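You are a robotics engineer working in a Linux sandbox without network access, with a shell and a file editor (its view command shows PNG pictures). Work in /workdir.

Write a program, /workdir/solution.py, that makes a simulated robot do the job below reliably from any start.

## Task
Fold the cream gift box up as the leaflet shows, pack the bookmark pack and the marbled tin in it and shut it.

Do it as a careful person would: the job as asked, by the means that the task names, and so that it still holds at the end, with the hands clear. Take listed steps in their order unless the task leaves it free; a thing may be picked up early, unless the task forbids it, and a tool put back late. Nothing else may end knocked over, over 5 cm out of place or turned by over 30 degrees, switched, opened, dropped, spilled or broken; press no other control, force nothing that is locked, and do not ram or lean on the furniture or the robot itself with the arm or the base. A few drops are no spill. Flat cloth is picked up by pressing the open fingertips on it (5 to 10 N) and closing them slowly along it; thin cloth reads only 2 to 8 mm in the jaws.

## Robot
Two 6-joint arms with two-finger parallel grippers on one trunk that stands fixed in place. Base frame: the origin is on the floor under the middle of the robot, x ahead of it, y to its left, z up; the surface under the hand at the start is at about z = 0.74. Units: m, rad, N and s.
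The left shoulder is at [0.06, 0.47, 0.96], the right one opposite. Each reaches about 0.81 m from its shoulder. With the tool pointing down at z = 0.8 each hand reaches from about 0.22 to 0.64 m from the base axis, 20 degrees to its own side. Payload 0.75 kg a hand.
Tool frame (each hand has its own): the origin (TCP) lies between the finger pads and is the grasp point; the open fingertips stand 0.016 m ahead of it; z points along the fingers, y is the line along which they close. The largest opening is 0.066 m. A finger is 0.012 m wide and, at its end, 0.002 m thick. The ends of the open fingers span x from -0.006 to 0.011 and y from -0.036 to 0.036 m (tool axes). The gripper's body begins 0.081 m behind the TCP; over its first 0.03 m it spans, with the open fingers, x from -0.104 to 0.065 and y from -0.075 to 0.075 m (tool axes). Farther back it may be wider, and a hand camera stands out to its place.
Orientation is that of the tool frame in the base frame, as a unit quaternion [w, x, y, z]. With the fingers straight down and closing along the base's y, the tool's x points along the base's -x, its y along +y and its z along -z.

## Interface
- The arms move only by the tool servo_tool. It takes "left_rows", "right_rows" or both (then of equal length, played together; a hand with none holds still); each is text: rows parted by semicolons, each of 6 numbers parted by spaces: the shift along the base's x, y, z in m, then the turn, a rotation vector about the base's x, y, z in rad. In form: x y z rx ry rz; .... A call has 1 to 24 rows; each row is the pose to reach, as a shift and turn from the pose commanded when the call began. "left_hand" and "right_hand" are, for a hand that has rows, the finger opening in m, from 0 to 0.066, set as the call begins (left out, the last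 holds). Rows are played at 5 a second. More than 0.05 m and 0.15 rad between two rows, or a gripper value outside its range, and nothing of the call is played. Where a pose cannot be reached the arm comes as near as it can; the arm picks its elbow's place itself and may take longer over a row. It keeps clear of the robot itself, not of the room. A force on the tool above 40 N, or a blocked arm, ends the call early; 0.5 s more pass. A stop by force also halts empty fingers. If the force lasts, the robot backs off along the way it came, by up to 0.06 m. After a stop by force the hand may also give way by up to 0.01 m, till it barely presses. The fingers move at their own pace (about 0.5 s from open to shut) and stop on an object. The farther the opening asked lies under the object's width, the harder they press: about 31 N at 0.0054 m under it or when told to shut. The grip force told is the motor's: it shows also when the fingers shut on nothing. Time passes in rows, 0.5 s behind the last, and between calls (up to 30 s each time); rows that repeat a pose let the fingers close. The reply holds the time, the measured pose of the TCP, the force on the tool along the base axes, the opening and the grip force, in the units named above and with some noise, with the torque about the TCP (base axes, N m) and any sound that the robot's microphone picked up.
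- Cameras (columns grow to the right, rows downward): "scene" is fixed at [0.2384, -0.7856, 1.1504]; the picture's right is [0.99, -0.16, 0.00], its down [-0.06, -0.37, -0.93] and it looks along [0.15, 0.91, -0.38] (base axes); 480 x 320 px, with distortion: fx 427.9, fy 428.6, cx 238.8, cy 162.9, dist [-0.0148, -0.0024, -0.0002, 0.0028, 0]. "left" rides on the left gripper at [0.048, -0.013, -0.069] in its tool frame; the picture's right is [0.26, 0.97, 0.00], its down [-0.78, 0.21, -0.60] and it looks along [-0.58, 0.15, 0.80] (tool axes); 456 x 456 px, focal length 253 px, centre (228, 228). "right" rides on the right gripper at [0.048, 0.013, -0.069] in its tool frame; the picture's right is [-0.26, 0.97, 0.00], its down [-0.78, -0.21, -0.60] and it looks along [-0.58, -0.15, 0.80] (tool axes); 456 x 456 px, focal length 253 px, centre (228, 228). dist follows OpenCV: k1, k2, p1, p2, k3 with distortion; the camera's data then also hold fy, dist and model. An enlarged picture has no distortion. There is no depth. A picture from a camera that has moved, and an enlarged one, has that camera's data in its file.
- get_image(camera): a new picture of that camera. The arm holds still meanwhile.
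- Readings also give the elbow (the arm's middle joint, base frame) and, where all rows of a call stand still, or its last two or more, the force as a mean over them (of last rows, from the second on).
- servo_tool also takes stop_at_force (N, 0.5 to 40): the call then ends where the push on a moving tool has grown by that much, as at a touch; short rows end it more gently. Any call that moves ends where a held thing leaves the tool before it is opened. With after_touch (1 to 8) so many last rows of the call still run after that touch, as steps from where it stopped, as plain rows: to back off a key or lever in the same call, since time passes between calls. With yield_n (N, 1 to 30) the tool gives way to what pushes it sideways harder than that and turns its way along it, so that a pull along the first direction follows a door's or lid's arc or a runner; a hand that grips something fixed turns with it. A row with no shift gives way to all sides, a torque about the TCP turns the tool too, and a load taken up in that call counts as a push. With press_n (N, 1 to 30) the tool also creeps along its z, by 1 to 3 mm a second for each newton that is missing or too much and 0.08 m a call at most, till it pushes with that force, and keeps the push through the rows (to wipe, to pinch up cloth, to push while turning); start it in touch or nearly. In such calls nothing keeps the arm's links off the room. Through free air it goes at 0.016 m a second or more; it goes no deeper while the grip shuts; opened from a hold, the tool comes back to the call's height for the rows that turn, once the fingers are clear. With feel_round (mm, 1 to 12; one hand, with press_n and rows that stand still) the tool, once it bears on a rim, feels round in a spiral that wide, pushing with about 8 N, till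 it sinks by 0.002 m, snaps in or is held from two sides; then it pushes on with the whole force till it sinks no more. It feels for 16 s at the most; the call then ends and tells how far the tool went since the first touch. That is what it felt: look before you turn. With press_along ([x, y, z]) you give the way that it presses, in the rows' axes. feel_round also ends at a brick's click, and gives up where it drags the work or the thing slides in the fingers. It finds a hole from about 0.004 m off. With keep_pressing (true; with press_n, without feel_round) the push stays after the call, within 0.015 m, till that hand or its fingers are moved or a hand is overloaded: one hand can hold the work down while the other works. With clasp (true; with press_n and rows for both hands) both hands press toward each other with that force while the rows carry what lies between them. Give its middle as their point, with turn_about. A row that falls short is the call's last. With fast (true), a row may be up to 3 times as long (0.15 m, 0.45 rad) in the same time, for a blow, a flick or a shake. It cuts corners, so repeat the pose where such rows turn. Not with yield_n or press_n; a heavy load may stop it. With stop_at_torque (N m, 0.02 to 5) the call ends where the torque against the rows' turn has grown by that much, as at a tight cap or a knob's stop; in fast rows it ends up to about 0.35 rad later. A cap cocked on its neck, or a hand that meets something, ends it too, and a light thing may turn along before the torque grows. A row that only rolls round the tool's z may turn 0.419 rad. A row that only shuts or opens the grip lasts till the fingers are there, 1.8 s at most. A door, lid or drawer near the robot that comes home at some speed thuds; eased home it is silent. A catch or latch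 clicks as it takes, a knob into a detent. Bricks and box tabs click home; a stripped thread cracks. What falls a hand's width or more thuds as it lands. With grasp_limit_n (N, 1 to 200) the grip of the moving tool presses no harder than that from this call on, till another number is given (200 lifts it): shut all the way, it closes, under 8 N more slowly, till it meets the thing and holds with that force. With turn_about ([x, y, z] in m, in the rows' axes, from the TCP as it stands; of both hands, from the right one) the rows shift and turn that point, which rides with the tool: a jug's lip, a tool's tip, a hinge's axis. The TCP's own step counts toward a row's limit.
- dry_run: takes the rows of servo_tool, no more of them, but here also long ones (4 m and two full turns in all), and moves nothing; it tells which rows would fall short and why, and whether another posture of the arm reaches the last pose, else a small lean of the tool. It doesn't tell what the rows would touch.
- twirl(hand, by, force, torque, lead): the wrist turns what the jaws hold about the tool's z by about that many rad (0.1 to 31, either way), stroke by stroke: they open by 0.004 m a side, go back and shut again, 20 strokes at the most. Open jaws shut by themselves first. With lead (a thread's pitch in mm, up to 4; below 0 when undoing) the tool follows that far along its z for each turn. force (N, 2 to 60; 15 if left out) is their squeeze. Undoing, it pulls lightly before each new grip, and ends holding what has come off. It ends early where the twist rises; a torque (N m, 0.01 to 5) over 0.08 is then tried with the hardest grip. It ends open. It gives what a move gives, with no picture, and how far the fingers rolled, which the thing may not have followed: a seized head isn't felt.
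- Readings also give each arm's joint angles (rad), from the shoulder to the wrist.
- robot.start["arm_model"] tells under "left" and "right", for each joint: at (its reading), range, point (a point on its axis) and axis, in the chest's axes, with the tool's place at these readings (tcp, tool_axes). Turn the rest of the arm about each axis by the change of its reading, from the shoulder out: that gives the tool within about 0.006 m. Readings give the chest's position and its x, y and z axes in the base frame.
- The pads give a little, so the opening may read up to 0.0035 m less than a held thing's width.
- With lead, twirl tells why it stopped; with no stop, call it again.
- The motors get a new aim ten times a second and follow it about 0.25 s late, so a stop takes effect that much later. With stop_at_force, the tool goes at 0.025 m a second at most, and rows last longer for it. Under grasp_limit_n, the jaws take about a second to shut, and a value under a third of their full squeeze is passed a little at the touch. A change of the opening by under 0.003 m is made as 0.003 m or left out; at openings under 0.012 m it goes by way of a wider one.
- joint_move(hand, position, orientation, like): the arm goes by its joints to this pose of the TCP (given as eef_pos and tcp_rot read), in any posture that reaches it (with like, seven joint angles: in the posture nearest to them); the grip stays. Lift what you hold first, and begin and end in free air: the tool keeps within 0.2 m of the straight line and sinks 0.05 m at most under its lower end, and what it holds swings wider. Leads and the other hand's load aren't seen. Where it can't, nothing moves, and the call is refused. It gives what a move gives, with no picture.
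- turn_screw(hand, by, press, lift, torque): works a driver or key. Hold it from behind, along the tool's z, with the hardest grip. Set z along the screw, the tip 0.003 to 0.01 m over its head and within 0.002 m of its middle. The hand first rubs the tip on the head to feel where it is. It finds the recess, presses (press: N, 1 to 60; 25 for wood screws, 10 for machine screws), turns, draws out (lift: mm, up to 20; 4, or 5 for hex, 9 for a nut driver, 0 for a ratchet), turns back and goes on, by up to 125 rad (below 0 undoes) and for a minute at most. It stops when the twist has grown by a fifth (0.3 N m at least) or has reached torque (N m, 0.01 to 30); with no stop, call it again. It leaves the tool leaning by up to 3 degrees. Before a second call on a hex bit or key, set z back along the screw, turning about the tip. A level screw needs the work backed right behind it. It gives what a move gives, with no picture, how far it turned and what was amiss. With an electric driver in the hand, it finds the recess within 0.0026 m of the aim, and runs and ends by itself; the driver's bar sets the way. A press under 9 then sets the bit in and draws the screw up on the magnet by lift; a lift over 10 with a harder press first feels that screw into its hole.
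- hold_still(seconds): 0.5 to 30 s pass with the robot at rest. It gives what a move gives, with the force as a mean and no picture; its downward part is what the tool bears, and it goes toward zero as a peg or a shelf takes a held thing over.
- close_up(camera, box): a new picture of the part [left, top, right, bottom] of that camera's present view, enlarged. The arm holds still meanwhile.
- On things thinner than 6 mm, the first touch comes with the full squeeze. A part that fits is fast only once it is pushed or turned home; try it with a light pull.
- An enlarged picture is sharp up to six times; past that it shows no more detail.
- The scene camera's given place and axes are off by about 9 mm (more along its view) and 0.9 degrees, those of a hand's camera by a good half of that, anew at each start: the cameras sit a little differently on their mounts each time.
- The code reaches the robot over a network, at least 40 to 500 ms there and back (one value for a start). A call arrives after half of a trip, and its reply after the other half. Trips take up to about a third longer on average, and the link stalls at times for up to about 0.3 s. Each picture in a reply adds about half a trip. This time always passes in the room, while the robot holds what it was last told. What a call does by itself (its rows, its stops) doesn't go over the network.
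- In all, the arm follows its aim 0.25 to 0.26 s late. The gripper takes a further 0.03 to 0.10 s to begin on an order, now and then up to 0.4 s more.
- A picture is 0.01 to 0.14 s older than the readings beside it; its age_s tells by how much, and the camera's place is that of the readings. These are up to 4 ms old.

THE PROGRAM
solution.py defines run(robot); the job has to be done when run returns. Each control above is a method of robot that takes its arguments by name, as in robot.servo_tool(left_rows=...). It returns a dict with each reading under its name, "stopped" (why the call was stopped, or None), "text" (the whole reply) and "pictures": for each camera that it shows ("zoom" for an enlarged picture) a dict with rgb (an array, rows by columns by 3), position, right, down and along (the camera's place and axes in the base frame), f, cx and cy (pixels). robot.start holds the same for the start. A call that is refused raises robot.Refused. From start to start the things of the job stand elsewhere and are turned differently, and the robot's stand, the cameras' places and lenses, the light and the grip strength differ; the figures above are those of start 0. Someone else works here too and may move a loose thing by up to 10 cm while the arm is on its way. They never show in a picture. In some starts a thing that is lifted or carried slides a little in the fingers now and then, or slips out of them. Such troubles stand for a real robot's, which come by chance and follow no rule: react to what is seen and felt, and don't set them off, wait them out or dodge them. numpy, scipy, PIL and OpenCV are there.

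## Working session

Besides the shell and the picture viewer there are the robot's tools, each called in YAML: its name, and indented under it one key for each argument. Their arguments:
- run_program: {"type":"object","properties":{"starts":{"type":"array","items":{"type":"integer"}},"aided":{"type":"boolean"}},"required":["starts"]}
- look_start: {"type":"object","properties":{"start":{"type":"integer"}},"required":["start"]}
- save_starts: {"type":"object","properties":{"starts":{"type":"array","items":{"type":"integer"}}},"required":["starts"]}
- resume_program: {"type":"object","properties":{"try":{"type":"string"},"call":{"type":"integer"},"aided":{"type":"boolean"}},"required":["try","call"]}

Start 0 reads:
time: 0.0
left_eef_pos: [0.346, 0.0666, 0.9769]
left_tcp_rot: [-0.004, 0.003, 1.0, 0.007]
left_ft_force: [0.1, -0.4, 0.0]
left_wrist_torque: [0.03, 0.03, 0.01]
left_width: 0.0659
left_finger_force: 0.0
left_joint angles: [0.955, 0.508, 0.0, 1.117, 0.0, 1.532, 0.948]
left_elbow: [0.175, 0.3078, 1.1929]
right_eef_pos: [0.3659, -0.1995, 1.0089]
right_tcp_rot: [-0.005, -0.001, 1.0, -0.005]
right_ft_force: [0.6, 0.1, 0.9]
right_wrist_torque: [0.03, -0.02, -0.05]
right_width: 0.0659
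right_finger_force: 0.0
right_joint angles: [0.724, 0.185, 0.0, 1.503, 0.0, 1.468, 0.721]
right_elbow: [0.145, -0.395, 1.2442]
chest position: [-0.0001, 0.0, 0.96]
chest axes: [[1.0, -0.0004, 0.0], [0.0004, 1.0, 0.0], [0.0, 0.0, 1.0]]
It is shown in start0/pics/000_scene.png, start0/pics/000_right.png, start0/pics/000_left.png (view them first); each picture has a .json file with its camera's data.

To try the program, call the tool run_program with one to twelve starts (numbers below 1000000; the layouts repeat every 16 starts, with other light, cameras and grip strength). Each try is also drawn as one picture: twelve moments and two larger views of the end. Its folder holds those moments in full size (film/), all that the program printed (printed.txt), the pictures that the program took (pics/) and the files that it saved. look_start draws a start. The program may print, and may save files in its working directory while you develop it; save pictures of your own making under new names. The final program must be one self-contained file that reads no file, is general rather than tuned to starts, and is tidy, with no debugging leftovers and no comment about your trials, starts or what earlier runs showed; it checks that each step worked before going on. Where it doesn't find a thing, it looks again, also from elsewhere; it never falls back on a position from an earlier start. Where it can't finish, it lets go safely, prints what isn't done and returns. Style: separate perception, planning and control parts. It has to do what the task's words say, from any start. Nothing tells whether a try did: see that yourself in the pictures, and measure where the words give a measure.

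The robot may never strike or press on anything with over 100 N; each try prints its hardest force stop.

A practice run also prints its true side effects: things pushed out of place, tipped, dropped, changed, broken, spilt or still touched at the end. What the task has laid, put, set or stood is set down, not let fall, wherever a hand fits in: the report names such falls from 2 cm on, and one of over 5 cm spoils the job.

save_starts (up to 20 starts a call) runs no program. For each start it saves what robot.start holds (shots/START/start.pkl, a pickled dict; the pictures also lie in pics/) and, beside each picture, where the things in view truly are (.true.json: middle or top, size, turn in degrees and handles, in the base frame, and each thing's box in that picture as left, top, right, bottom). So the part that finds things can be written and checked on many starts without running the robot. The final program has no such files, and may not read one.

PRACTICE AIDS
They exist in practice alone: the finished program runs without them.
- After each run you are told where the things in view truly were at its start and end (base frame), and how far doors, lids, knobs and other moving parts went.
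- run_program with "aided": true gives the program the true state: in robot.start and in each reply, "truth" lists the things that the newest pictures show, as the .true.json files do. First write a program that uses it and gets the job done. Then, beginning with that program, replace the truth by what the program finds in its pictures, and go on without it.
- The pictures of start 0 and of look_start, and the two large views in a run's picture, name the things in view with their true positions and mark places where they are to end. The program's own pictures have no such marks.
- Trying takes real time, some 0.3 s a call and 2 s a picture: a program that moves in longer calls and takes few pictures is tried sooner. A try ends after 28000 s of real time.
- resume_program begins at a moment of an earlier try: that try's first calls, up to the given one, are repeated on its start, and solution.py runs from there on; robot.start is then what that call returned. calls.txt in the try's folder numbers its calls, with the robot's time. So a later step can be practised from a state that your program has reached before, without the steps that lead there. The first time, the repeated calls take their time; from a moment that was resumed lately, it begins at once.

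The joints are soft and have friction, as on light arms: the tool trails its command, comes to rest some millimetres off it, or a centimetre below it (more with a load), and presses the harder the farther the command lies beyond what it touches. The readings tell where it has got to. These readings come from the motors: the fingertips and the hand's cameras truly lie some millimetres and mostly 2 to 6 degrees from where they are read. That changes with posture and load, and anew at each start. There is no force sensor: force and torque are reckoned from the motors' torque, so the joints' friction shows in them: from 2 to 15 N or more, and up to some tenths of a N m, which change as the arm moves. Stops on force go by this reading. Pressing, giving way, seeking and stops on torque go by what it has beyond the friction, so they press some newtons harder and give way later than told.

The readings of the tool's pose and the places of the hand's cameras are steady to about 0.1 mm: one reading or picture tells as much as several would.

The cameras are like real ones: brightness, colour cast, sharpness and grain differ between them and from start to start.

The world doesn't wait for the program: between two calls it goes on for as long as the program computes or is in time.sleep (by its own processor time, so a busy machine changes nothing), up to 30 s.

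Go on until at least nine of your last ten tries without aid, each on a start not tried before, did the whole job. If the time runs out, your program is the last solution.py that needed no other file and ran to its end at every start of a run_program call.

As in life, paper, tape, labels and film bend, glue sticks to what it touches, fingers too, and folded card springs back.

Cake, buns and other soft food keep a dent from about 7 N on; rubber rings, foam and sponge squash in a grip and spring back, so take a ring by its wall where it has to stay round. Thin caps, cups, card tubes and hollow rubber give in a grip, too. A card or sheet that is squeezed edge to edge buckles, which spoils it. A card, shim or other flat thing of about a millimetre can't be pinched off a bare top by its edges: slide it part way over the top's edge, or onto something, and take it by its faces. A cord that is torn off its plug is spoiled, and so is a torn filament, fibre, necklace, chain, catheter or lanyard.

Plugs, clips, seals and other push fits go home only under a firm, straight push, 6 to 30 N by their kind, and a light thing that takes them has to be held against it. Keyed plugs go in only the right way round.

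```bash
cd /workdir; ls -laR . | head -50; nproc; free -g; python3 --version; pip list 2>/dev/null | head -50
```

```text
.:
total 16
drwxr-xr-x  4 agent agent 4096 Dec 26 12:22 .
drwxr-xr-x 22 root  root  4096 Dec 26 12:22 ..
drwxr-xr-x  2 agent agent 4096 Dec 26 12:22 pics
drwxr-xr-x  3 agent agent 4096 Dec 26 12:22 start0

./pics:
total 8
drwxr-xr-x 2 agent agent 4096 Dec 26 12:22 .
drwxr-xr-x 4 agent agent 4096 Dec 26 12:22 ..

./start0:
total 12
drwxr-xr-x 3 agent agent 4096 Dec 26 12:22 .
drwxr-xr-x 4 agent agent 4096 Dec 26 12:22 ..
drwxr-xr-x 2 agent agent 4096 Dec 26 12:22 pics

./start0/pics:
total 816
drwxr-xr-x 2 agent agent   4096 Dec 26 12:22 .
drwxr-xr-x 3 agent agent   4096 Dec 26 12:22 ..
-rw-r--r-- 1 agent agent    198 Jan  1  1970 000_left.json
-rw-r--r-- 1 agent agent 294571 Jan  1  1970 000_left.png
-rw-r--r-- 1 agent agent    199 Jan  1  1970 000_right.json
-rw-r--r-- 1 agent agent 264738 Jan  1  1970 000_right.png
-rw-r--r-- 1 agent agent    279 Jan  1  1970 000_scene.json
-rw-r--r-- 1 agent agent 252324 Jan  1  1970 000_scene.png
2
               total        used        free      shared  buff/cache   available
Mem:               3           0           3           0           0           3
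Swap:              0           0           0
Python 3.13.15
```

View /workdir/start0/pics/000_scene.png

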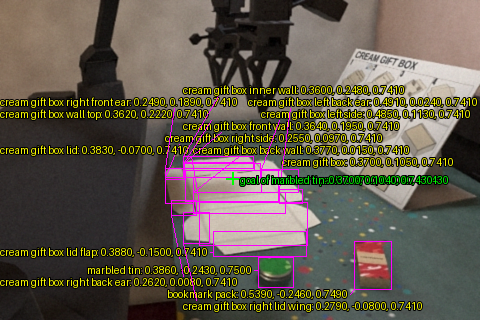

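View /workdir/start0/pics/000_right.png

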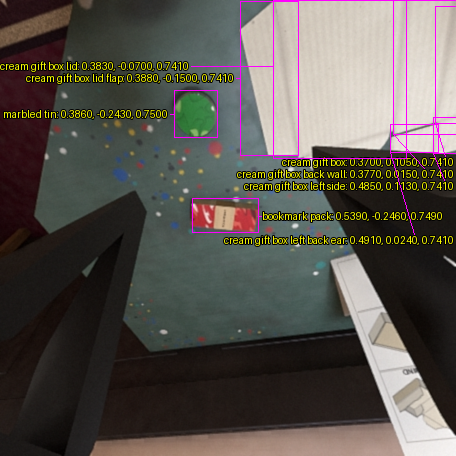

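View /workdir/start0/pics/000_left.png

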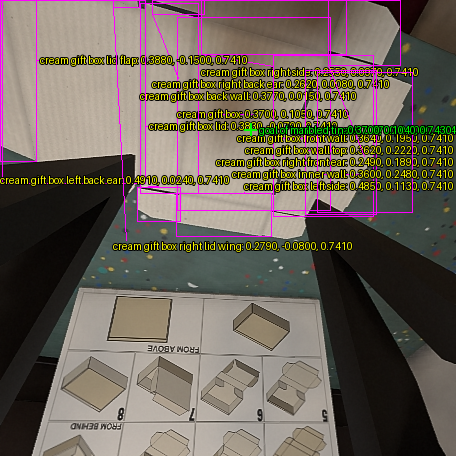

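save_starts:
  starts: [0,1,2,3,4,5,6,7,8,9,10,11,12,13,14,15]

```text
shots/0: start.pkl, pics/000_scene.true.json, pics/000_right.true.json, pics/000_left.true.json
shots/1: start.pkl, pics/000_scene.true.json, pics/000_right.true.json, pics/000_left.true.json
shots/2: start.pkl, pics/000_scene.true.json, pics/000_right.true.json, pics/000_left.true.json
shots/3: start.pkl, pics/000_scene.true.json, pics/000_right.true.json, pics/000_left.true.json
shots/4: start.pkl, pics/000_scene.true.json, pics/000_right.true.json, pics/000_left.true.json
shots/5: start.pkl, pics/000_scene.true.json, pics/000_right.true.json, pics/000_left.true.json
shots/6: start.pkl, pics/000_scene.true.json, pics/000_right.true.json, pics/000_left.true.json
shots/7: start.pkl, pics/000_scene.true.json, pics/000_right.true.json, pics/000_left.true.json
shots/8: start.pkl, pics/000_scene.true.json, pics/000_right.true.json, pics/000_left.true.json
shots/9: start.pkl, pics/000_scene.true.json, pics/000_right.true.json, pics/000_left.true.json
shots/10: start.pkl, pics/000_scene.true.json, pics/000_right.true.json, pics/000_left.true.json
shots/11: start.pkl, pics/000_scene.true.json, pics/000_right.true.json, pics/000_left.true.json
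shots/12: start.pkl, pics/000_scene.true.json, pics/000_right.true.json, pics/000_left.true.json
shots/13: start.pkl, pics/000_scene.true.json, pics/000_right.true.json, pics/000_left.true.json
shots/14: start.pkl, pics/000_scene.true.json, pics/000_right.true.json, pics/000_left.true.json
shots/15: start.pkl, pics/000_scene.true.json, pics/000_right.true.json, pics/000_left.true.json
```

```bash
cd /workdir; cat start0/pics/*.json; python3 -c "
import numpy, scipy, cv2, PIL
print(numpy.__version__, scipy.__version__, cv2.__version__, PIL.__version__)
import importlib
for m in ['matplotlib','mujoco','sklearn','skimage','numba','torch']:
    try:
        importlib.import_module(m); print(m,'ok')
    except Exception as e: print(m,'no')
"
```

```text
{"position": [0.2985, 0.0534, 1.0466], "right": [-0.2514, 0.9677, 0.0149], "down": [0.7813, 0.1939, 0.5933], "along": [0.5713, 0.1607, -0.8049], "f": 252.7, "cx": 228.0, "cy": 228.0, "age_s": 0.024}{"position": [0.3194, -0.1866, 1.0784], "right": [0.2529, 0.9674, -0.0122], "down": [0.7822, -0.1971, 0.591], "along": [0.5693, -0.159, -0.8066], "f": 252.7, "cx": 228.0, "cy": 228.0, "age_s": 0.023}{"position": [0.2384, -0.7856, 1.1504], "right": [0.9864, -0.1643, 0.0], "down": [-0.0621, -0.3726, -0.9259], "along": [0.1521, 0.9133, -0.3777], "f": 427.9, "cx": 238.8, "cy": 162.9, "fy": 428.6, "dist": [-0.0148, -0.0024, -0.0002, 0.0028, 0], "model": "radial", "age_s": 0.099}2.3.5 1.16.1 4.12.0 12.3.0
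matplotlib no
mujoco ok
sklearn no
skimage no
numba no
torch no
```

```bash
cd /workdir; ls -R shots/0; python3 -c "
import json,pickle
for c in ['scene']:
    d=json.load(open(f'shots/0/pics/000_{c}.true.json'))
    for t in (d if isinstance(d,list) else d.items()): print(t)
s=pickle.load(open('shots/0/start.pkl','rb'))
for k,v in s.items():
    if k!='pictures': print(k,':',v)
print({k:(v.keys()) for k,v in s['pictures'].items()})
"
```

```text
shots/0:
pics
start.pkl

shots/0/pics:
000_left.json
000_left.png
000_left.true.json
000_right.json
000_right.png
000_right.true.json
000_scene.json
000_scene.png
000_scene.true.json
('time_s', 0.0)
('things', [{'name': 'cream gift box', 'centre': [0.37, 0.105, 0.741], 'size': [0.183, 0.133, 0.003], 'yaw': -176.0, 'tilt': 0, 'foot_top_z': [0.74, 0.743], 'box': [185, 170, 278, 201]}, {'name': 'bookmark pack', 'centre': [0.539, -0.246, 0.749], 'size': [0.042, 0.1, 0.018], 'yaw': 161.0, 'tilt': 0, 'foot_top_z': [0.74, 0.758], 'box': [354, 241, 391, 289]}, {'name': 'cream gift box inside', 'top': [0.37, 0.104, 0.743], 'size': [0.156, 0.096], 'yaw': -176.0}, {'name': 'marbled tin', 'centre': [0.386, -0.243, 0.75], 'size': [0.051, 0.051, 0.02], 'yaw': 3.0, 'tilt': 0, 'foot_top_z': [0.74, 0.76], 'box': [258, 257, 293, 287]}, {'name': 'cream gift box back wall', 'centre': [0.377, 0.015, 0.741], 'moves': 'turns', 'axis': [-1.0, -0.07, 0.0], 'pivot': [0.375, 0.039, 0.741], 'now': -0.0, 'shut_open': [90.0, 0.0], 'box': [193, 192, 285, 213]}, {'name': 'cream gift box right side', 'centre': [0.255, 0.097, 0.741], 'moves': 'turns', 'axis': [-0.07, 1.0, 0.0], 'pivot': [0.279, 0.099, 0.741], 'now': 0.0, 'shut_open': [90.0, 0.0], 'box': [165, 177, 193, 203]}, {'name': 'cream gift box right back ear', 'centre': [0.262, 0.008, 0.741], 'handles':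 [[0.268, -0.012, 0.741]], 'moves': 'turns', 'axis': [-1.0, -0.07, 0.0], 'pivot': [0.259, 0.034, 0.741], 'now': 0.0, 'shut_open': [90.0, 0.0], 'box': [171, 200, 196, 215]}, {'name': 'cream gift box front wall', 'centre': [0.364, 0.195, 0.741], 'moves': 'turns', 'axis': [1.0, 0.07, 0.0], 'pivot': [0.365, 0.172, 0.741], 'now': -0.0, 'shut_open': [90.0, 0.0], 'box': [183, 163, 260, 177]}, {'name': 'cream gift box lid flap', 'centre': [0.388, -0.15, 0.741], 'handles': [[0.389, -0.162, 0.741]], 'moves': 'turns', 'axis': [-1.0, -0.07, 0.0], 'pivot': [0.387, -0.131, 0.741], 'now': 0.0, 'shut_open': [90.0, 0.0], 'box': [213, 231, 306, 256]}, {'name': 'cream gift box left side', 'centre': [0.485, 0.113, 0.741], 'moves': 'turns', 'axis': [0.07, -1.0, 0.0], 'pivot': [0.461, 0.112, 0.741], 'now': 0.0, 'shut_open': [90.0, 0.0], 'box': [261, 169, 298, 192]}, {'name': 'cream gift box lid', 'centre': [0.383, -0.07, 0.741], 'moves': 'turns', 'axis': [-1.0, -0.07, 0.0], 'pivot': [0.378, -0.008, 0.741], 'now': -0.0, 'shut_open': [90.0, 0.0], 'box': [199, 202, 307, 245]}, {'name': 'cream gift box left back ear', 'centre': [0.491, 0.024, 0.741], 'handles': [[0.483, 0.003, 0.741]], 'moves': 'turns', 'axis': [-1.0, -0.07, 0.0], 'pivot': [0.49, 0.05, 0.741], 'now': 0.0, 'shut_open': [90.0, 0.0], 'box': [279, 189, 302, 203]}, {'name': 'cream gift box wall top', 'centre': [0.362, 0.222, 0.741], 'moves': 'turns', 'axis': [1.0, 0.07, 0.0], 'pivot': [0.362, 0.219, 0.741], 'now': -0.0, 'shut_open': [90.0, 0.0], 'box': [184, 162, 254, 170]}, {'name': 'cream gift box right front ear', 'centre': [0.249, 0.189, 0.741], 'handles': [[0.252, 0.212, 0.741]], 'moves': 'turns', 'axis': [1.0, 0.07, 0.0], 'pivot': [0.25, 0.16, 0.741], 'now': -0.0, 'shut_open': [90.0, 0.0], 'box': [165, 168, 184, 179]}, {'name':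 'cream gift box right lid wing', 'centre': [0.279, -0.08, 0.741], 'handles': [[0.266, -0.092, 0.741]], 'moves': 'turns', 'axis': [-0.07, 1.0, 0.0], 'pivot': [0.296, -0.076, 0.741], 'now': 0.0, 'shut_open': [90.0, 0.0], 'box': [183, 212, 209, 243]}, {'name': 'cream gift box inner wall', 'centre': [0.36, 0.248, 0.741], 'handles': [[0.359, 0.264, 0.741]], 'moves': 'turns', 'axis': [1.0, 0.07, 0.0], 'pivot': [0.362, 0.225, 0.741], 'now': 0.0, 'shut_open': [90.0, 0.0], 'box': [183, 156, 253, 168]}])
stopped : None
text : time: 0.0
left_eef_pos: [0.346, 0.0666, 0.9769]
left_tcp_rot: [-0.004, 0.003, 1.0, 0.007]
left_ft_force: [0.1, -0.4, 0.0]
left_wrist_torque: [0.03, 0.03, 0.01]
left_width: 0.0659
left_finger_force: 0.0
left_joint angles: [0.955, 0.508, 0.0, 1.117, 0.0, 1.532, 0.948]
left_elbow: [0.175, 0.3078, 1.1929]
right_eef_pos: [0.3659, -0.1995, 1.0089]
right_tcp_rot: [-0.005, -0.001, 1.0, -0.005]
right_ft_force: [0.6, 0.1, 0.9]
right_wrist_torque: [0.03, -0.02, -0.05]
right_width: 0.0659
right_finger_force: 0.0
right_joint angles: [0.724, 0.185, 0.0, 1.503, 0.0, 1.468, 0.721]
right_elbow: [0.145, -0.395, 1.2442]
chest position: [-0.0001, 0.0, 0.96]
chest axes: [[1.0, -0.0004, 0.0], [0.0004, 1.0, 0.0], [0.0, 0.0, 1.0]]
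time : 0.0
left_eef_pos : [0.346, 0.0666, 0.9769]
left_tcp_rot : [-0.004, 0.003, 1.0, 0.007]
left_ft_force : [0.1, -0.4, 0.0]
left_wrist_torque : [0.03, 0.03, 0.01]
left_width : 0.0659
left_finger_force : 0.0
left_joint angles : [0.955, 0.508, 0.0, 1.117, 0.0, 1.532, 0.948]
left_elbow : [0.175, 0.3078, 1.1929]
right_eef_pos : [0.3659, -0.1995, 1.0089]
right_tcp_rot : [-0.005, -0.001, 1.0, -0.005]
right_ft_force : [0.6, 0.1, 0.9]
right_wrist_torque : [0.03, -0.02, -0.05]
right_width : 0.0659
right_finger_force : 0.0
right_joint angles : [0.724, 0.185, 0.0, 1.503, 0.0, 1.468, 0.721]
right_elbow : [0.145, -0.395, 1.2442]
chest position : [-0.0001, 0.0, 0.96]
chest axes : [[1.0, -0.0004, 0.0], [0.0004, 1.0, 0.0], [0.0, 0.0, 1.0]]
arm_model : {'left': {'at': [0.95435, 0.50859, 0.0, 1.11701, -0.00017, 1.5324, 0.94859], 'range': [[-3.05433, 3.05433], [-1.81514, 1.22173], [0.0, 0.0], [0.03491, 3.10669], [-3.05433, 3.05433], [-1.8326, 2.19911], [-3.05433, 3.05433]], 'point': [[0.06, 0.47, -0.048], [0.06, 0.47, 0.0], [0.06, 0.47, 0.0], [0.1745, 0.3084, 0.233], [0.29, 0.1454, 0.2221], [0.3477, 0.064, 0.2166], [0.3468, 0.0654, 0.1119]], 'axis': [[0.0, 0.0, -1.0], [0.8159, 0.5782, 0.0], [0.0, 0.0, 0.0], [0.8159, 0.5782, 0.0], [-0.5773, 0.8147, 0.0548], [0.8159, 0.5782, 0.0002], [0.0094, -0.0135, 0.9999]], 'slides': [False, False, False, False, False, False, False], 'tcp': [0.3459, 0.0667, 0.0169], 'tool_axes': [[-1.0, 0.0049, 0.0087], [0.005, 0.9999, 0.0135], [-0.0086, 0.0135, -0.9999]]}, 'right': {'at': [0.72379, 0.185, 0.0, 1.50343, 0.00017, 1.46835, 0.72012], 'range': [[-3.05433, 3.05433], [-1.81514, 1.22173], [0.0, 0.0], [0.03491, 3.10669], [-3.05433, 3.05433], [-1.8326, 2.19911], [-3.05433, 3.05433]], 'point': [[0.06, -0.47, -0.0481], [0.06, -0.47, 0.0], [0.06, -0.47, 0.0], [0.1452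, -0.3947, 0.2839], [0.294, -0.2632, 0.2605], [0.3684, -0.1974, 0.2487], [0.3672, -0.1984, 0.144]], 'axis': [[0.0, 0.0, 1.0], [-0.6622, 0.7493, 0.0], [0.0, 0.0, 0.0], [-0.6622, 0.7493, 0.0], [0.7441, 0.6576, -0.1173], [-0.6622, 0.7493, 0.0003], [-0.0116, -0.0099, -0.9999]], 'slides': [False, False, False, False, False, False, False], 'tcp': [0.3662, -0.1994, 0.049], 'tool_axes': [[-0.9999, -0.0028, 0.0108], [-0.0029, 0.9999, -0.0098], [-0.0108, -0.0099, -0.9999]]}}
{'scene': dict_keys(['position', 'right', 'down', 'along', 'f', 'cx', 'cy', 'fy', 'dist', 'model', 'age_s', 'rgb']), 'right': dict_keys(['position', 'right', 'down', 'along', 'f', 'cx', 'cy', 'age_s', 'rgb']), 'left': dict_keys(['position', 'right', 'down', 'along', 'f', 'cx', 'cy', 'age_s', 'rgb'])}
```

```bash
cd /workdir; mkdir -p tools tmp; cat > tools/mont.py <<'E'
import sys
from PIL import Image, ImageDraw
def mont(paths,out,cols=4,scale=1.0,labels=None):
    ims=[Image.open(p).convert('RGB') if isinstance(p,str) else Image.fromarray(p) for p in paths]
    ims=[i.resize((int(i.width*scale),int(i.height*scale)),Image.LANCZOS) for i in ims]
    w=max(i.width for i in ims);h=max(i.height for i in ims)
    rows=(len(ims)+cols-1)//cols
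    M=Image.new('RGB',(w*cols,h*rows))
    d=ImageDraw.Draw(M)
    for k,i in enumerate(ims):
        M.paste(i,((k%cols)*w,(k//cols)*h))
        t=labels[k] if labels else (paths[k][-24:] if isinstance(paths[k],str) else str(k))
        d.text(((k%cols)*w+3,(k//cols)*h+3),t,fill=(255,255,0))
    M.save(out)
if __name__=='__main__':
    mont(sys.argv[4:],sys.argv[1],int(sys.argv[2]),float(sys.argv[3]))
E
python3 tools/mont.py tmp/m.png 4 1 $(for i in $(seq 0 15); do echo shots/$i/pics/000_scene.png; done)
python3 - <<'E'
import json
for i in range(16):
    T={}
    for c in ['scene','left','right']:
        for t in json.load(open(f'shots/{i}/pics/000_{c}.true.json'))['things']: T[t['name']]=t
    print(i, [(n,t['centre'],t['size'],t['yaw']) for n,t in T.items() if 'centre' in t and 'size' in t])
E
```

```text
0 [('cream gift box', [0.37, 0.105, 0.741], [0.183, 0.133, 0.003], -176.0), ('bookmark pack', [0.539, -0.246, 0.749], [0.042, 0.1, 0.018], 161.0), ('marbled tin', [0.386, -0.243, 0.75], [0.051, 0.051, 0.02], 3.0)]
1 [('cream gift box', [0.377, 0.007, 0.741], [0.183, 0.133, 0.003], -35.0), ('bookmark pack', [0.484, -0.275, 0.749], [0.042, 0.1, 0.018], 56.0), ('marbled tin', [0.303, -0.23, 0.75], [0.051, 0.051, 0.02], -14.0)]
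2 [('cream gift box', [0.523, 0.286, 0.741], [0.183, 0.133, 0.003], -48.0), ('bookmark pack', [0.488, 0.033, 0.749], [0.042, 0.1, 0.018], 137.0), ('marbled tin', [0.349, 0.045, 0.75], [0.051, 0.051, 0.02], -93.0)]
3 [('cream gift box', [0.452, 0.147, 0.741], [0.183, 0.133, 0.003], -165.0), ('bookmark pack', [0.258, -0.233, 0.749], [0.042, 0.1, 0.018], -144.0), ('marbled tin', [0.582, -0.269, 0.75], [0.051, 0.051, 0.02], -146.0)]
4 [('cream gift box', [0.434, 0.026, 0.741], [0.183, 0.133, 0.003], -26.0), ('bookmark pack', [0.569, -0.234, 0.749], [0.042, 0.1, 0.018], 89.0), ('marbled tin', [0.411, -0.24, 0.75], [0.051, 0.051, 0.02], -14.0)]
5 [('cream gift box', [0.522, 0.221, 0.741], [0.183, 0.133, 0.003], -16.0), ('bookmark pack', [0.48, -0.01, 0.749], [0.042, 0.1, 0.018], -91.0), ('marbled tin', [0.35, 0.049, 0.75], [0.051, 0.051, 0.02], -18.0)]
6 [('cream gift box', [0.478, 0.05, 0.741], [0.183, 0.133, 0.003], -28.0), ('bookmark pack', [0.583, -0.241, 0.749], [0.042, 0.1, 0.018], 134.0), ('marbled tin', [0.423, -0.223, 0.75], [0.051, 0.051, 0.02], -40.0)]
7 [('cream gift box', [0.532, 0.281, 0.741], [0.183, 0.133, 0.003], -23.0), ('bookmark pack', [0.537, -0.024, 0.749], [0.042, 0.1, 0.018], -117.0), ('marbled tin', [0.352, 0.087, 0.75], [0.051, 0.051, 0.02], -172.0)]
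8 [('cream gift box', [0.39, -0.01, 0.741], [0.183, 0.133, 0.003], -25.0), ('bookmark pack', [0.311, -0.255, 0.749], [0.042, 0.1, 0.018], 165.0), ('marbled tin', [0.498, -0.228, 0.75], [0.051, 0.051, 0.02], -101.0)]
9 [('cream gift box', [0.414, 0.03, 0.741], [0.183, 0.133, 0.003], -13.0), ('bookmark pack', [0.54, -0.271, 0.749], [0.042, 0.1, 0.018], -121.0), ('marbled tin', [0.328, -0.308, 0.75], [0.051, 0.051, 0.02], -54.0)]
10 [('cream gift box', [0.504, 0.131, 0.741], [0.183, 0.133, 0.003], 164.0), ('bookmark pack', [0.597, -0.312, 0.749], [0.042, 0.1, 0.018], -127.0), ('marbled tin', [0.619, -0.211, 0.75], [0.051, 0.051, 0.02], 50.0)]
11 [('cream gift box', [0.447, 0.014, 0.741], [0.183, 0.133, 0.003], -18.0), ('bookmark pack', [0.624, -0.247, 0.749], [0.042, 0.1, 0.018], -49.0), ('marbled tin', [0.427, -0.264, 0.75], [0.051, 0.051, 0.02], 122.0)]
12 [('cream gift box', [0.387, 0.029, 0.741], [0.183, 0.133, 0.003], 2.0), ('bookmark pack', [0.295, -0.261, 0.749], [0.042, 0.1, 0.018], -161.0), ('marbled tin', [0.39, -0.251, 0.75], [0.051, 0.051, 0.02], 44.0)]
13 [('cream gift box', [0.53, 0.281, 0.741], [0.183, 0.133, 0.003], -38.0), ('bookmark pack', [0.529, -0.024, 0.749], [0.042, 0.1, 0.018], 117.0), ('marbled tin', [0.366, 0.04, 0.75], [0.051, 0.051, 0.02], -156.0)]
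14 [('cream gift box', [0.401, 0.061, 0.741], [0.183, 0.133, 0.003], 3.0), ('bookmark pack', [0.429, -0.28, 0.749], [0.042, 0.1, 0.018], 19.0), ('marbled tin', [0.334, -0.26, 0.75], [0.051, 0.051, 0.02], -5.0)]
15 [('cream gift box', [0.318, -0.036, 0.741], [0.183, 0.133, 0.003], -26.0), ('bookmark pack', [0.537, -0.243, 0.749], [0.042, 0.1, 0.018], -124.0), ('marbled tin', [0.398, -0.278, 0.75], [0.051, 0.051, 0.02], -24.0)]
```

View /workdir/tmp/m.png

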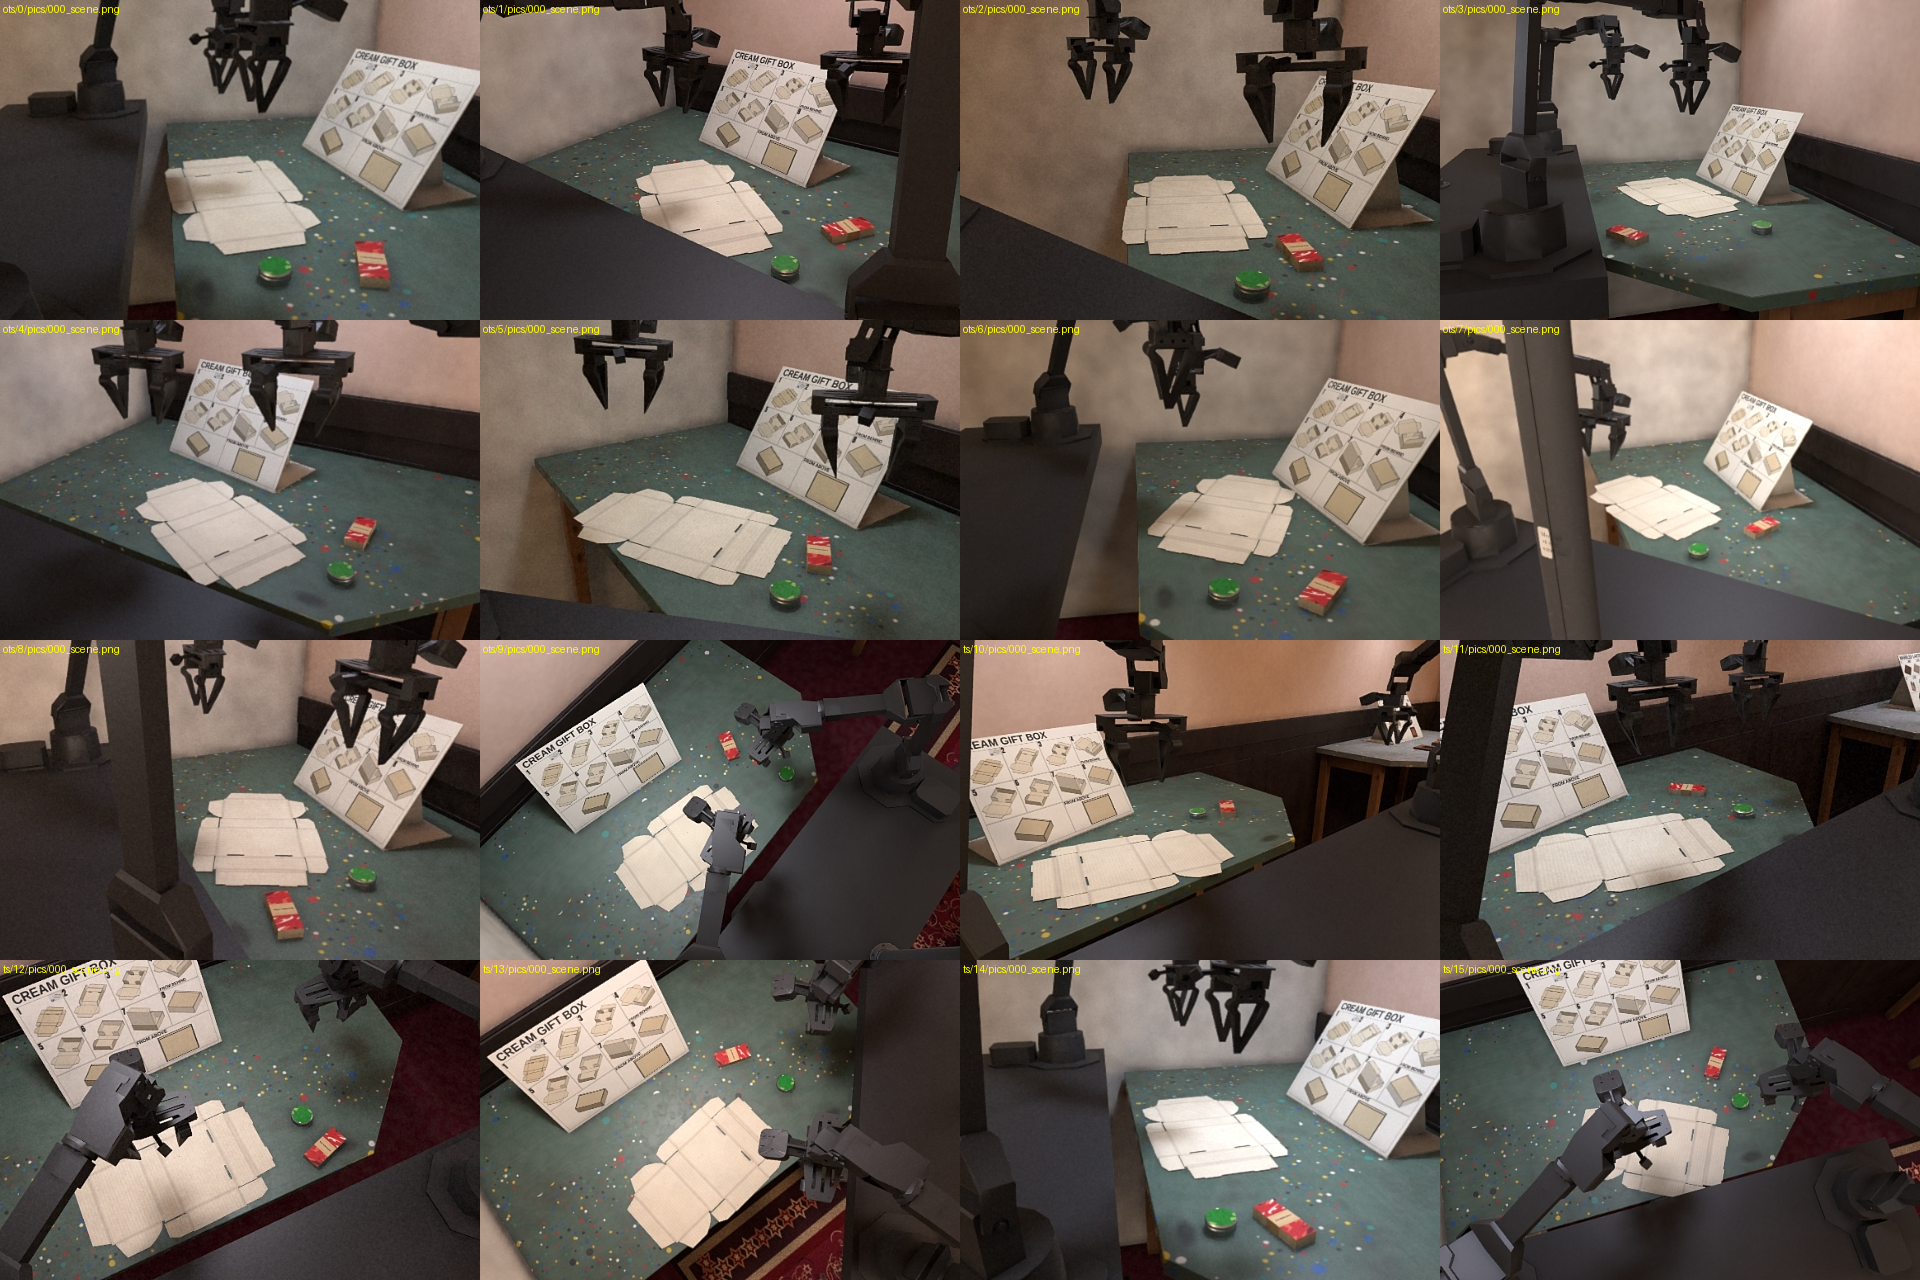

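```bash
cd /workdir; cat > solution.py <<'E'
import numpy as np
def run(robot):
    r=robot.close_up(camera='scene',box=[0,0,250,200])
    r=robot.close_up(camera='scene',box=[0,20,130,130])
    r=robot.close_up(camera='scene',box=[90,0,220,110])
    r=robot.close_up(camera='scene',box=[130,130,330,320])
    print(r['text'])
    print({k:(v if k!='rgb' else v.shape) for k,v in r['pictures']['zoom'].items()})
    print([a for a in dir(robot) if not a.startswith('_')])
    r=robot.servo_tool(left_rows='0 0 0.01 0 0 0')
    print(r['text']); print(r.keys(), r['pictures'].keys())
E
```

```text
(no output)
```

run_program:
  starts: [13]
  aided: true

```text
start 13: the program ran to its end; ended at 2 s after 5 calls; force stops 0; side effects: none; picture: runs/002_start13/film.png
truly, at the start (base frame, m): cream gift box middle [0.53, 0.281, 0.741], turned -38.0 degrees; bookmark pack middle [0.529, -0.024, 0.749], turned 117.0 degrees; cream gift box inside top [0.531, 0.282, 0.743], turned -38.0 degrees; marbled tin middle [0.366, 0.04, 0.75], turned -156.0 degrees; cream gift box left front ear middle [0.382, 0.279, 0.741], turned to -0.0 degrees (shut 90.0, open 0.0); cream gift box left side middle [0.439, 0.352, 0.741], turned to 0.0 degrees (shut 90.0, open 0.0); cream gift box inner wall middle [0.441, 0.168, 0.741], turned to 0.0 degrees (shut 90.0, open 0.0); cream gift box front wall middle [0.474, 0.21, 0.741], turned to -0.0 degrees (shut 90.0, open 0.0); cream gift box wall top middle [0.457, 0.188, 0.741], turned to -0.0 degrees (shut 90.0, open 0.0); cream gift box left back ear middle [0.494, 0.422, 0.741], turned to 0.0 degrees (shut 90.0, open 0.0); cream gift box right front ear middle [0.563, 0.137, 0.741], turned to -0.0 degrees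 (shut 90.0, open 0.0); cream gift box back wall middle [0.585, 0.352, 0.741], turned to -0.0 degrees (shut 90.0, open 0.0); cream gift box left lid wing middle [0.557, 0.485, 0.741], turned to 0.0 degrees (shut 90.0, open 0.0); cream gift box right side middle [0.62, 0.21, 0.741], turned to 0.0 degrees (shut 90.0, open 0.0); cream gift box lid middle [0.638, 0.419, 0.741], turned to -0.0 degrees (shut 90.0, open 0.0)
truly, at the end (base frame, m): cream gift box middle [0.53, 0.281, 0.741], turned -38.0 degrees; bookmark pack middle [0.529, -0.024, 0.749], turned 117.0 degrees; cream gift box inside top [0.531, 0.282, 0.743], turned -38.0 degrees; marbled tin middle [0.366, 0.04, 0.75], turned -156.0 degrees; cream gift box left front ear middle [0.382, 0.279, 0.741], turned to -0.0 degrees (shut 90.0, open 0.0); cream gift box inner wall middle [0.441, 0.168, 0.741], turned to 0.0 degrees (shut 90.0, open 0.0); cream gift box left side middle [0.439, 0.352, 0.741], turned to 0.0 degrees (shut 90.0, open 0.0); cream gift box wall top middle [0.457, 0.188, 0.741], turned to -0.0 degrees (shut 90.0, open 0.0); cream gift box front wall middle [0.474, 0.21, 0.741], turned to -0.0 degrees (shut 90.0, open 0.0); cream gift box right front ear middle [0.563, 0.137, 0.741], turned to -0.0 degrees (shut 90.0, open 0.0); cream gift box left back ear middle [0.494, 0.422, 0.741], turned to 0.0 degrees (shut 90.0, open 0.0); cream gift box back wall middle [0.585, 0.352, 0.741], turned to -0.0 degrees (shut 90.0, open 0.0); cream gift box left lid wing middle [0.557, 0.485, 0.741], turned to 0.0 degrees (shut 90.0, open 0.0); cream gift box right side middle [0.62, 0.21, 0.741], turned to 0.0 degrees (shut 90.0, open 0.0); cream gift box lid middle [0.638, 0.419, 0.741], turned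 to -0.0 degrees (shut 90.0, open 0.0)
truly, parts that move: cream gift box left front ear turns from 90 (shut) to 0 (open) degrees: -0 at the start, -0 to -0 on the way, -0 at the end; cream gift box left side turns from 90 (shut) to 0 (open) degrees: 0 at the start, 0 to 0 on the way, 0 at the end; cream gift box inner wall turns from 90 (shut) to 0 (open) degrees: 0 at the start, 0 to 0 on the way, 0 at the end; cream gift box front wall turns from 90 (shut) to 0 (open) degrees: -0 at the start, -0 to -0 on the way, -0 at the end; cream gift box wall top turns from 90 (shut) to 0 (open) degrees: -0 at the start, -0 to -0 on the way, -0 at the end; cream gift box left back ear turns from 90 (shut) to 0 (open) degrees: 0 at the start, 0 to 0 on the way, 0 at the end; cream gift box right front ear turns from 90 (shut) to 0 (open) degrees: -0 at the start, -0 to -0 on the way, -0 at the end; cream gift box back wall turns from 90 (shut) to 0 (open) degrees: -0 at the start, -0 to -0 on the way, -0 at the end
1.68 times; it has an f, cx and cy of its own
{'position': array([0.5156, 0.3982, 1.7486]), 'right': array([-0.9916, -0.1293,  0.    ]), 'down': array([-0.1266,  0.9707, -0.2042]), 'along': array([ 0.0264, -0.2025, -0.9789]), 'f': 603.0, 'cx': 255.5, 'cy': 55.1, 'age_s': 0.02, 'rgb': (320, 480, 3)}
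['Refused', 'start']
time: 1.5
left_eef_pos: [0.3435, 0.3035, 1.058]
left_tcp_rot: [-0.011, 0.001, 1.0, 0.005]
left_ft_force: [-3.5, 1.0, -4.9]
left_wrist_torque: [-0.06, -0.21, -0.01]
left_width: 0.066
left_finger_force: 0.0
left_joint angles: [0.529, -0.086, 0.0, 1.677, 0.003, 1.574, 0.527]
left_elbow: [0.0892, 0.4531, 1.264]
right_eef_pos: [0.3496, -0.0409, 0.9789]
right_tcp_rot: [-0.005, -0.003, 1.0, -0.007]
right_ft_force: [-0.7, 0.6, -0.1]
right_wrist_torque: [0.02, 0.06, -0.03]
right_width: 0.066
right_finger_force: 0.0
right_joint angles: [0.977, 0.613, 0.0, 0.935, 0.002, 1.613, 0.97]
right_elbow: [0.184, -0.287, 1.1711]
left joints allow a turn about the tool's z of: [3.491, -2.443]
chest position: [0.0, -0.0, 0.96]
chest axes: [[1.0, 0.0, 0.0], [0.0, 1.0, 0.0], [0.0, 0.0, 1.0]]
dict_keys(['stopped', 'text', 'time', 'left_eef_pos', 'left_tcp_rot', 'left_ft_force', 'left_wrist_torque', 'left_width', 'left_finger_force', 'left_joint angles', 'left_elbow', 'right_eef_pos', 'right_tcp_rot', 'right_ft_force', 'right_wrist_torque', 'right_width', 'right_finger_force', 'right_joint angles', 'right_elbow', "left joints allow a turn about the tool's z of", 'chest position', 'chest axes', 'truth', 'pictures']) dict_keys([])
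```

```bash
cd /workdir; ls -R runs/002_start13 | head -50; cat runs/002_start13/calls.txt; head -c 1500 runs/002_start13/printed.txt; python3 tools/mont.py tmp/m.png 2 2 runs/002_start13/pics/*zoom*.png
```

```text
runs/002_start13:
calls.txt
film
film.png
pics
printed.txt
solution.py

runs/002_start13/film:
00_0s.png
01_0s.png
02_0s.png
03_0s.png
04_0s.png
05_0s.png
06_2s.png
07_2s.png
08_2s.png
09_2s.png
10_2s.png
11_2s.png

runs/002_start13/pics:
000_left.json
000_left.png
000_right.json
000_right.png
000_scene.json
000_scene.png
001_zoom.json
001_zoom.png
002_zoom.json
002_zoom.png
003_zoom.json
003_zoom.png
004_zoom.json
004_zoom.png
1 0.1 s close_up
2 0.3 s close_up
3 0.4 s close_up
4 0.6 s close_up
5 1.5 s servo_tool
1.68 times; it has an f, cx and cy of its own
{'position': array([0.5156, 0.3982, 1.7486]), 'right': array([-0.9916, -0.1293,  0.    ]), 'down': array([-0.1266,  0.9707, -0.2042]), 'along': array([ 0.0264, -0.2025, -0.9789]), 'f': 603.0, 'cx': 255.5, 'cy': 55.1, 'age_s': 0.02, 'rgb': (320, 480, 3)}
['Refused', 'start']
time: 1.5
left_eef_pos: [0.3435, 0.3035, 1.058]
left_tcp_rot: [-0.011, 0.001, 1.0, 0.005]
left_ft_force: [-3.5, 1.0, -4.9]
left_wrist_torque: [-0.06, -0.21, -0.01]
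left_width: 0.066
left_finger_force: 0.0
left_joint angles: [0.529, -0.086, 0.0, 1.677, 0.003, 1.574, 0.527]
left_elbow: [0.0892, 0.4531, 1.264]
right_eef_pos: [0.3496, -0.0409, 0.9789]
right_tcp_rot: [-0.005, -0.003, 1.0, -0.007]
right_ft_force: [-0.7, 0.6, -0.1]
right_wrist_torque: [0.02, 0.06, -0.03]
right_width: 0.066
right_finger_force: 0.0
right_joint angles: [0.977, 0.613, 0.0, 0.935, 0.002, 1.613, 0.97]
right_elbow: [0.184, -0.287, 1.1711]
left joints allow a turn about the tool's z of: [3.491, -2.443]
chest position: [0.0, -0.0, 0.96]
chest axes: [[1.0, 0.0, 0.0], [0.0, 1.0, 0.0], [0.0, 0.0, 1.0]]
dict_keys(['stopped', 'text', 'time', 'left_eef_pos', 'left_tcp_rot', 'left_ft_force', 'left_wrist_torque', 'left_width', 'left_finger_force', 'left_joint angles', 'left_elbow', 'right_eef_pos', 'right_tcp_rot', 'right_ft_force', 'right_wrist_torque', 'right_width', 'right_finger_force', 'right_joint angles', 'right_elbow', "left joints allow a turn about the tool's z of", 'chest position', 'chest 
```

View /workdir/tmp/m.png

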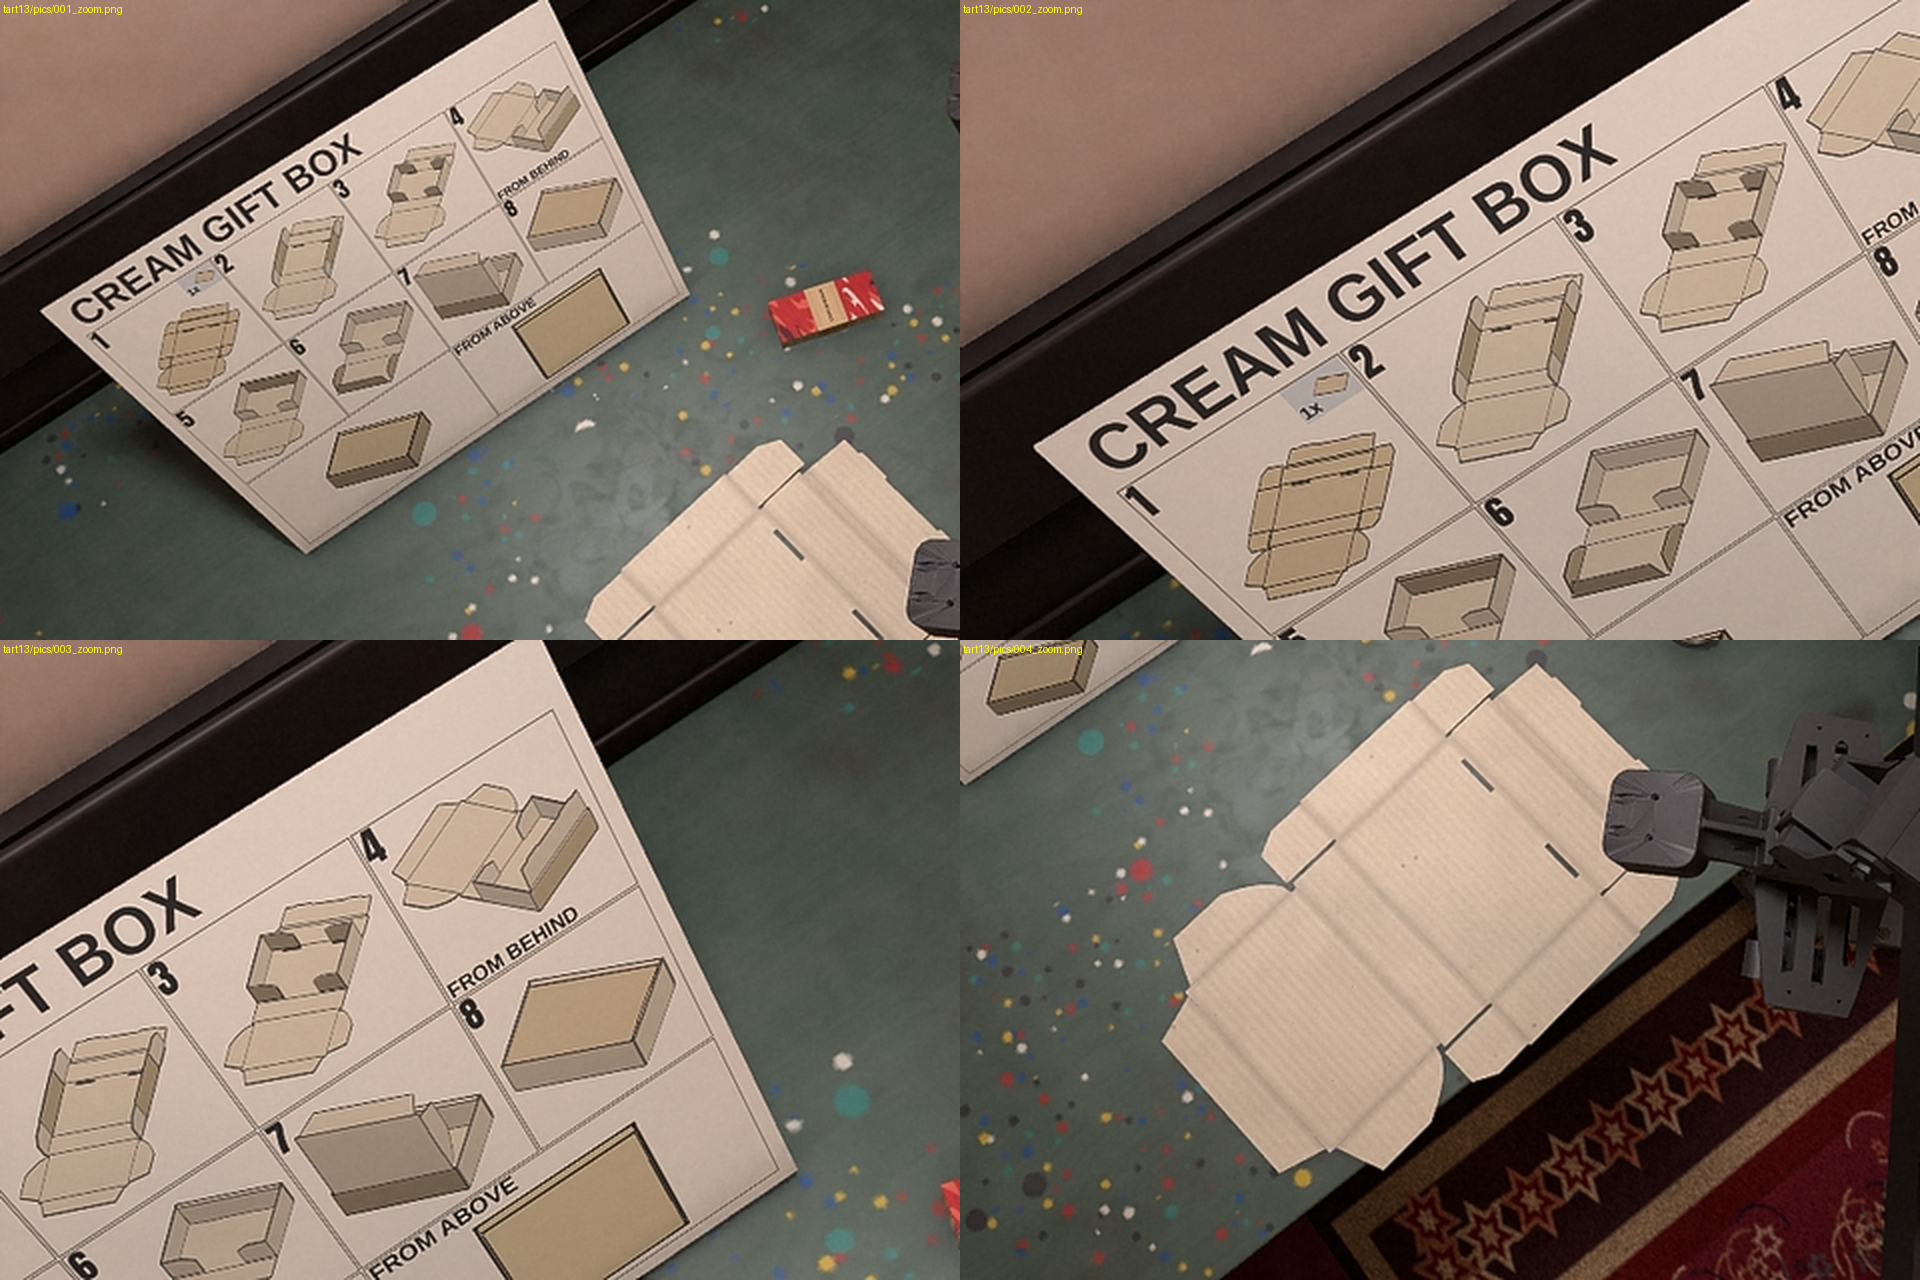

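```bash
cd /workdir; cat > solution.py <<'E'
import numpy as np
from PIL import Image
def run(robot):
    # leaflet tiles
    for b in [[20,65,85,108],[58,42,123,85],[100,22,165,65],[140,10,205,53],[42,92,107,135],[82,68,147,111],[118,48,183,91],[155,32,220,75],[70,100,150,153],[145,60,225,113]]:
        r=robot.close_up(camera='scene',box=b)
E
```

```text
(no output)
```

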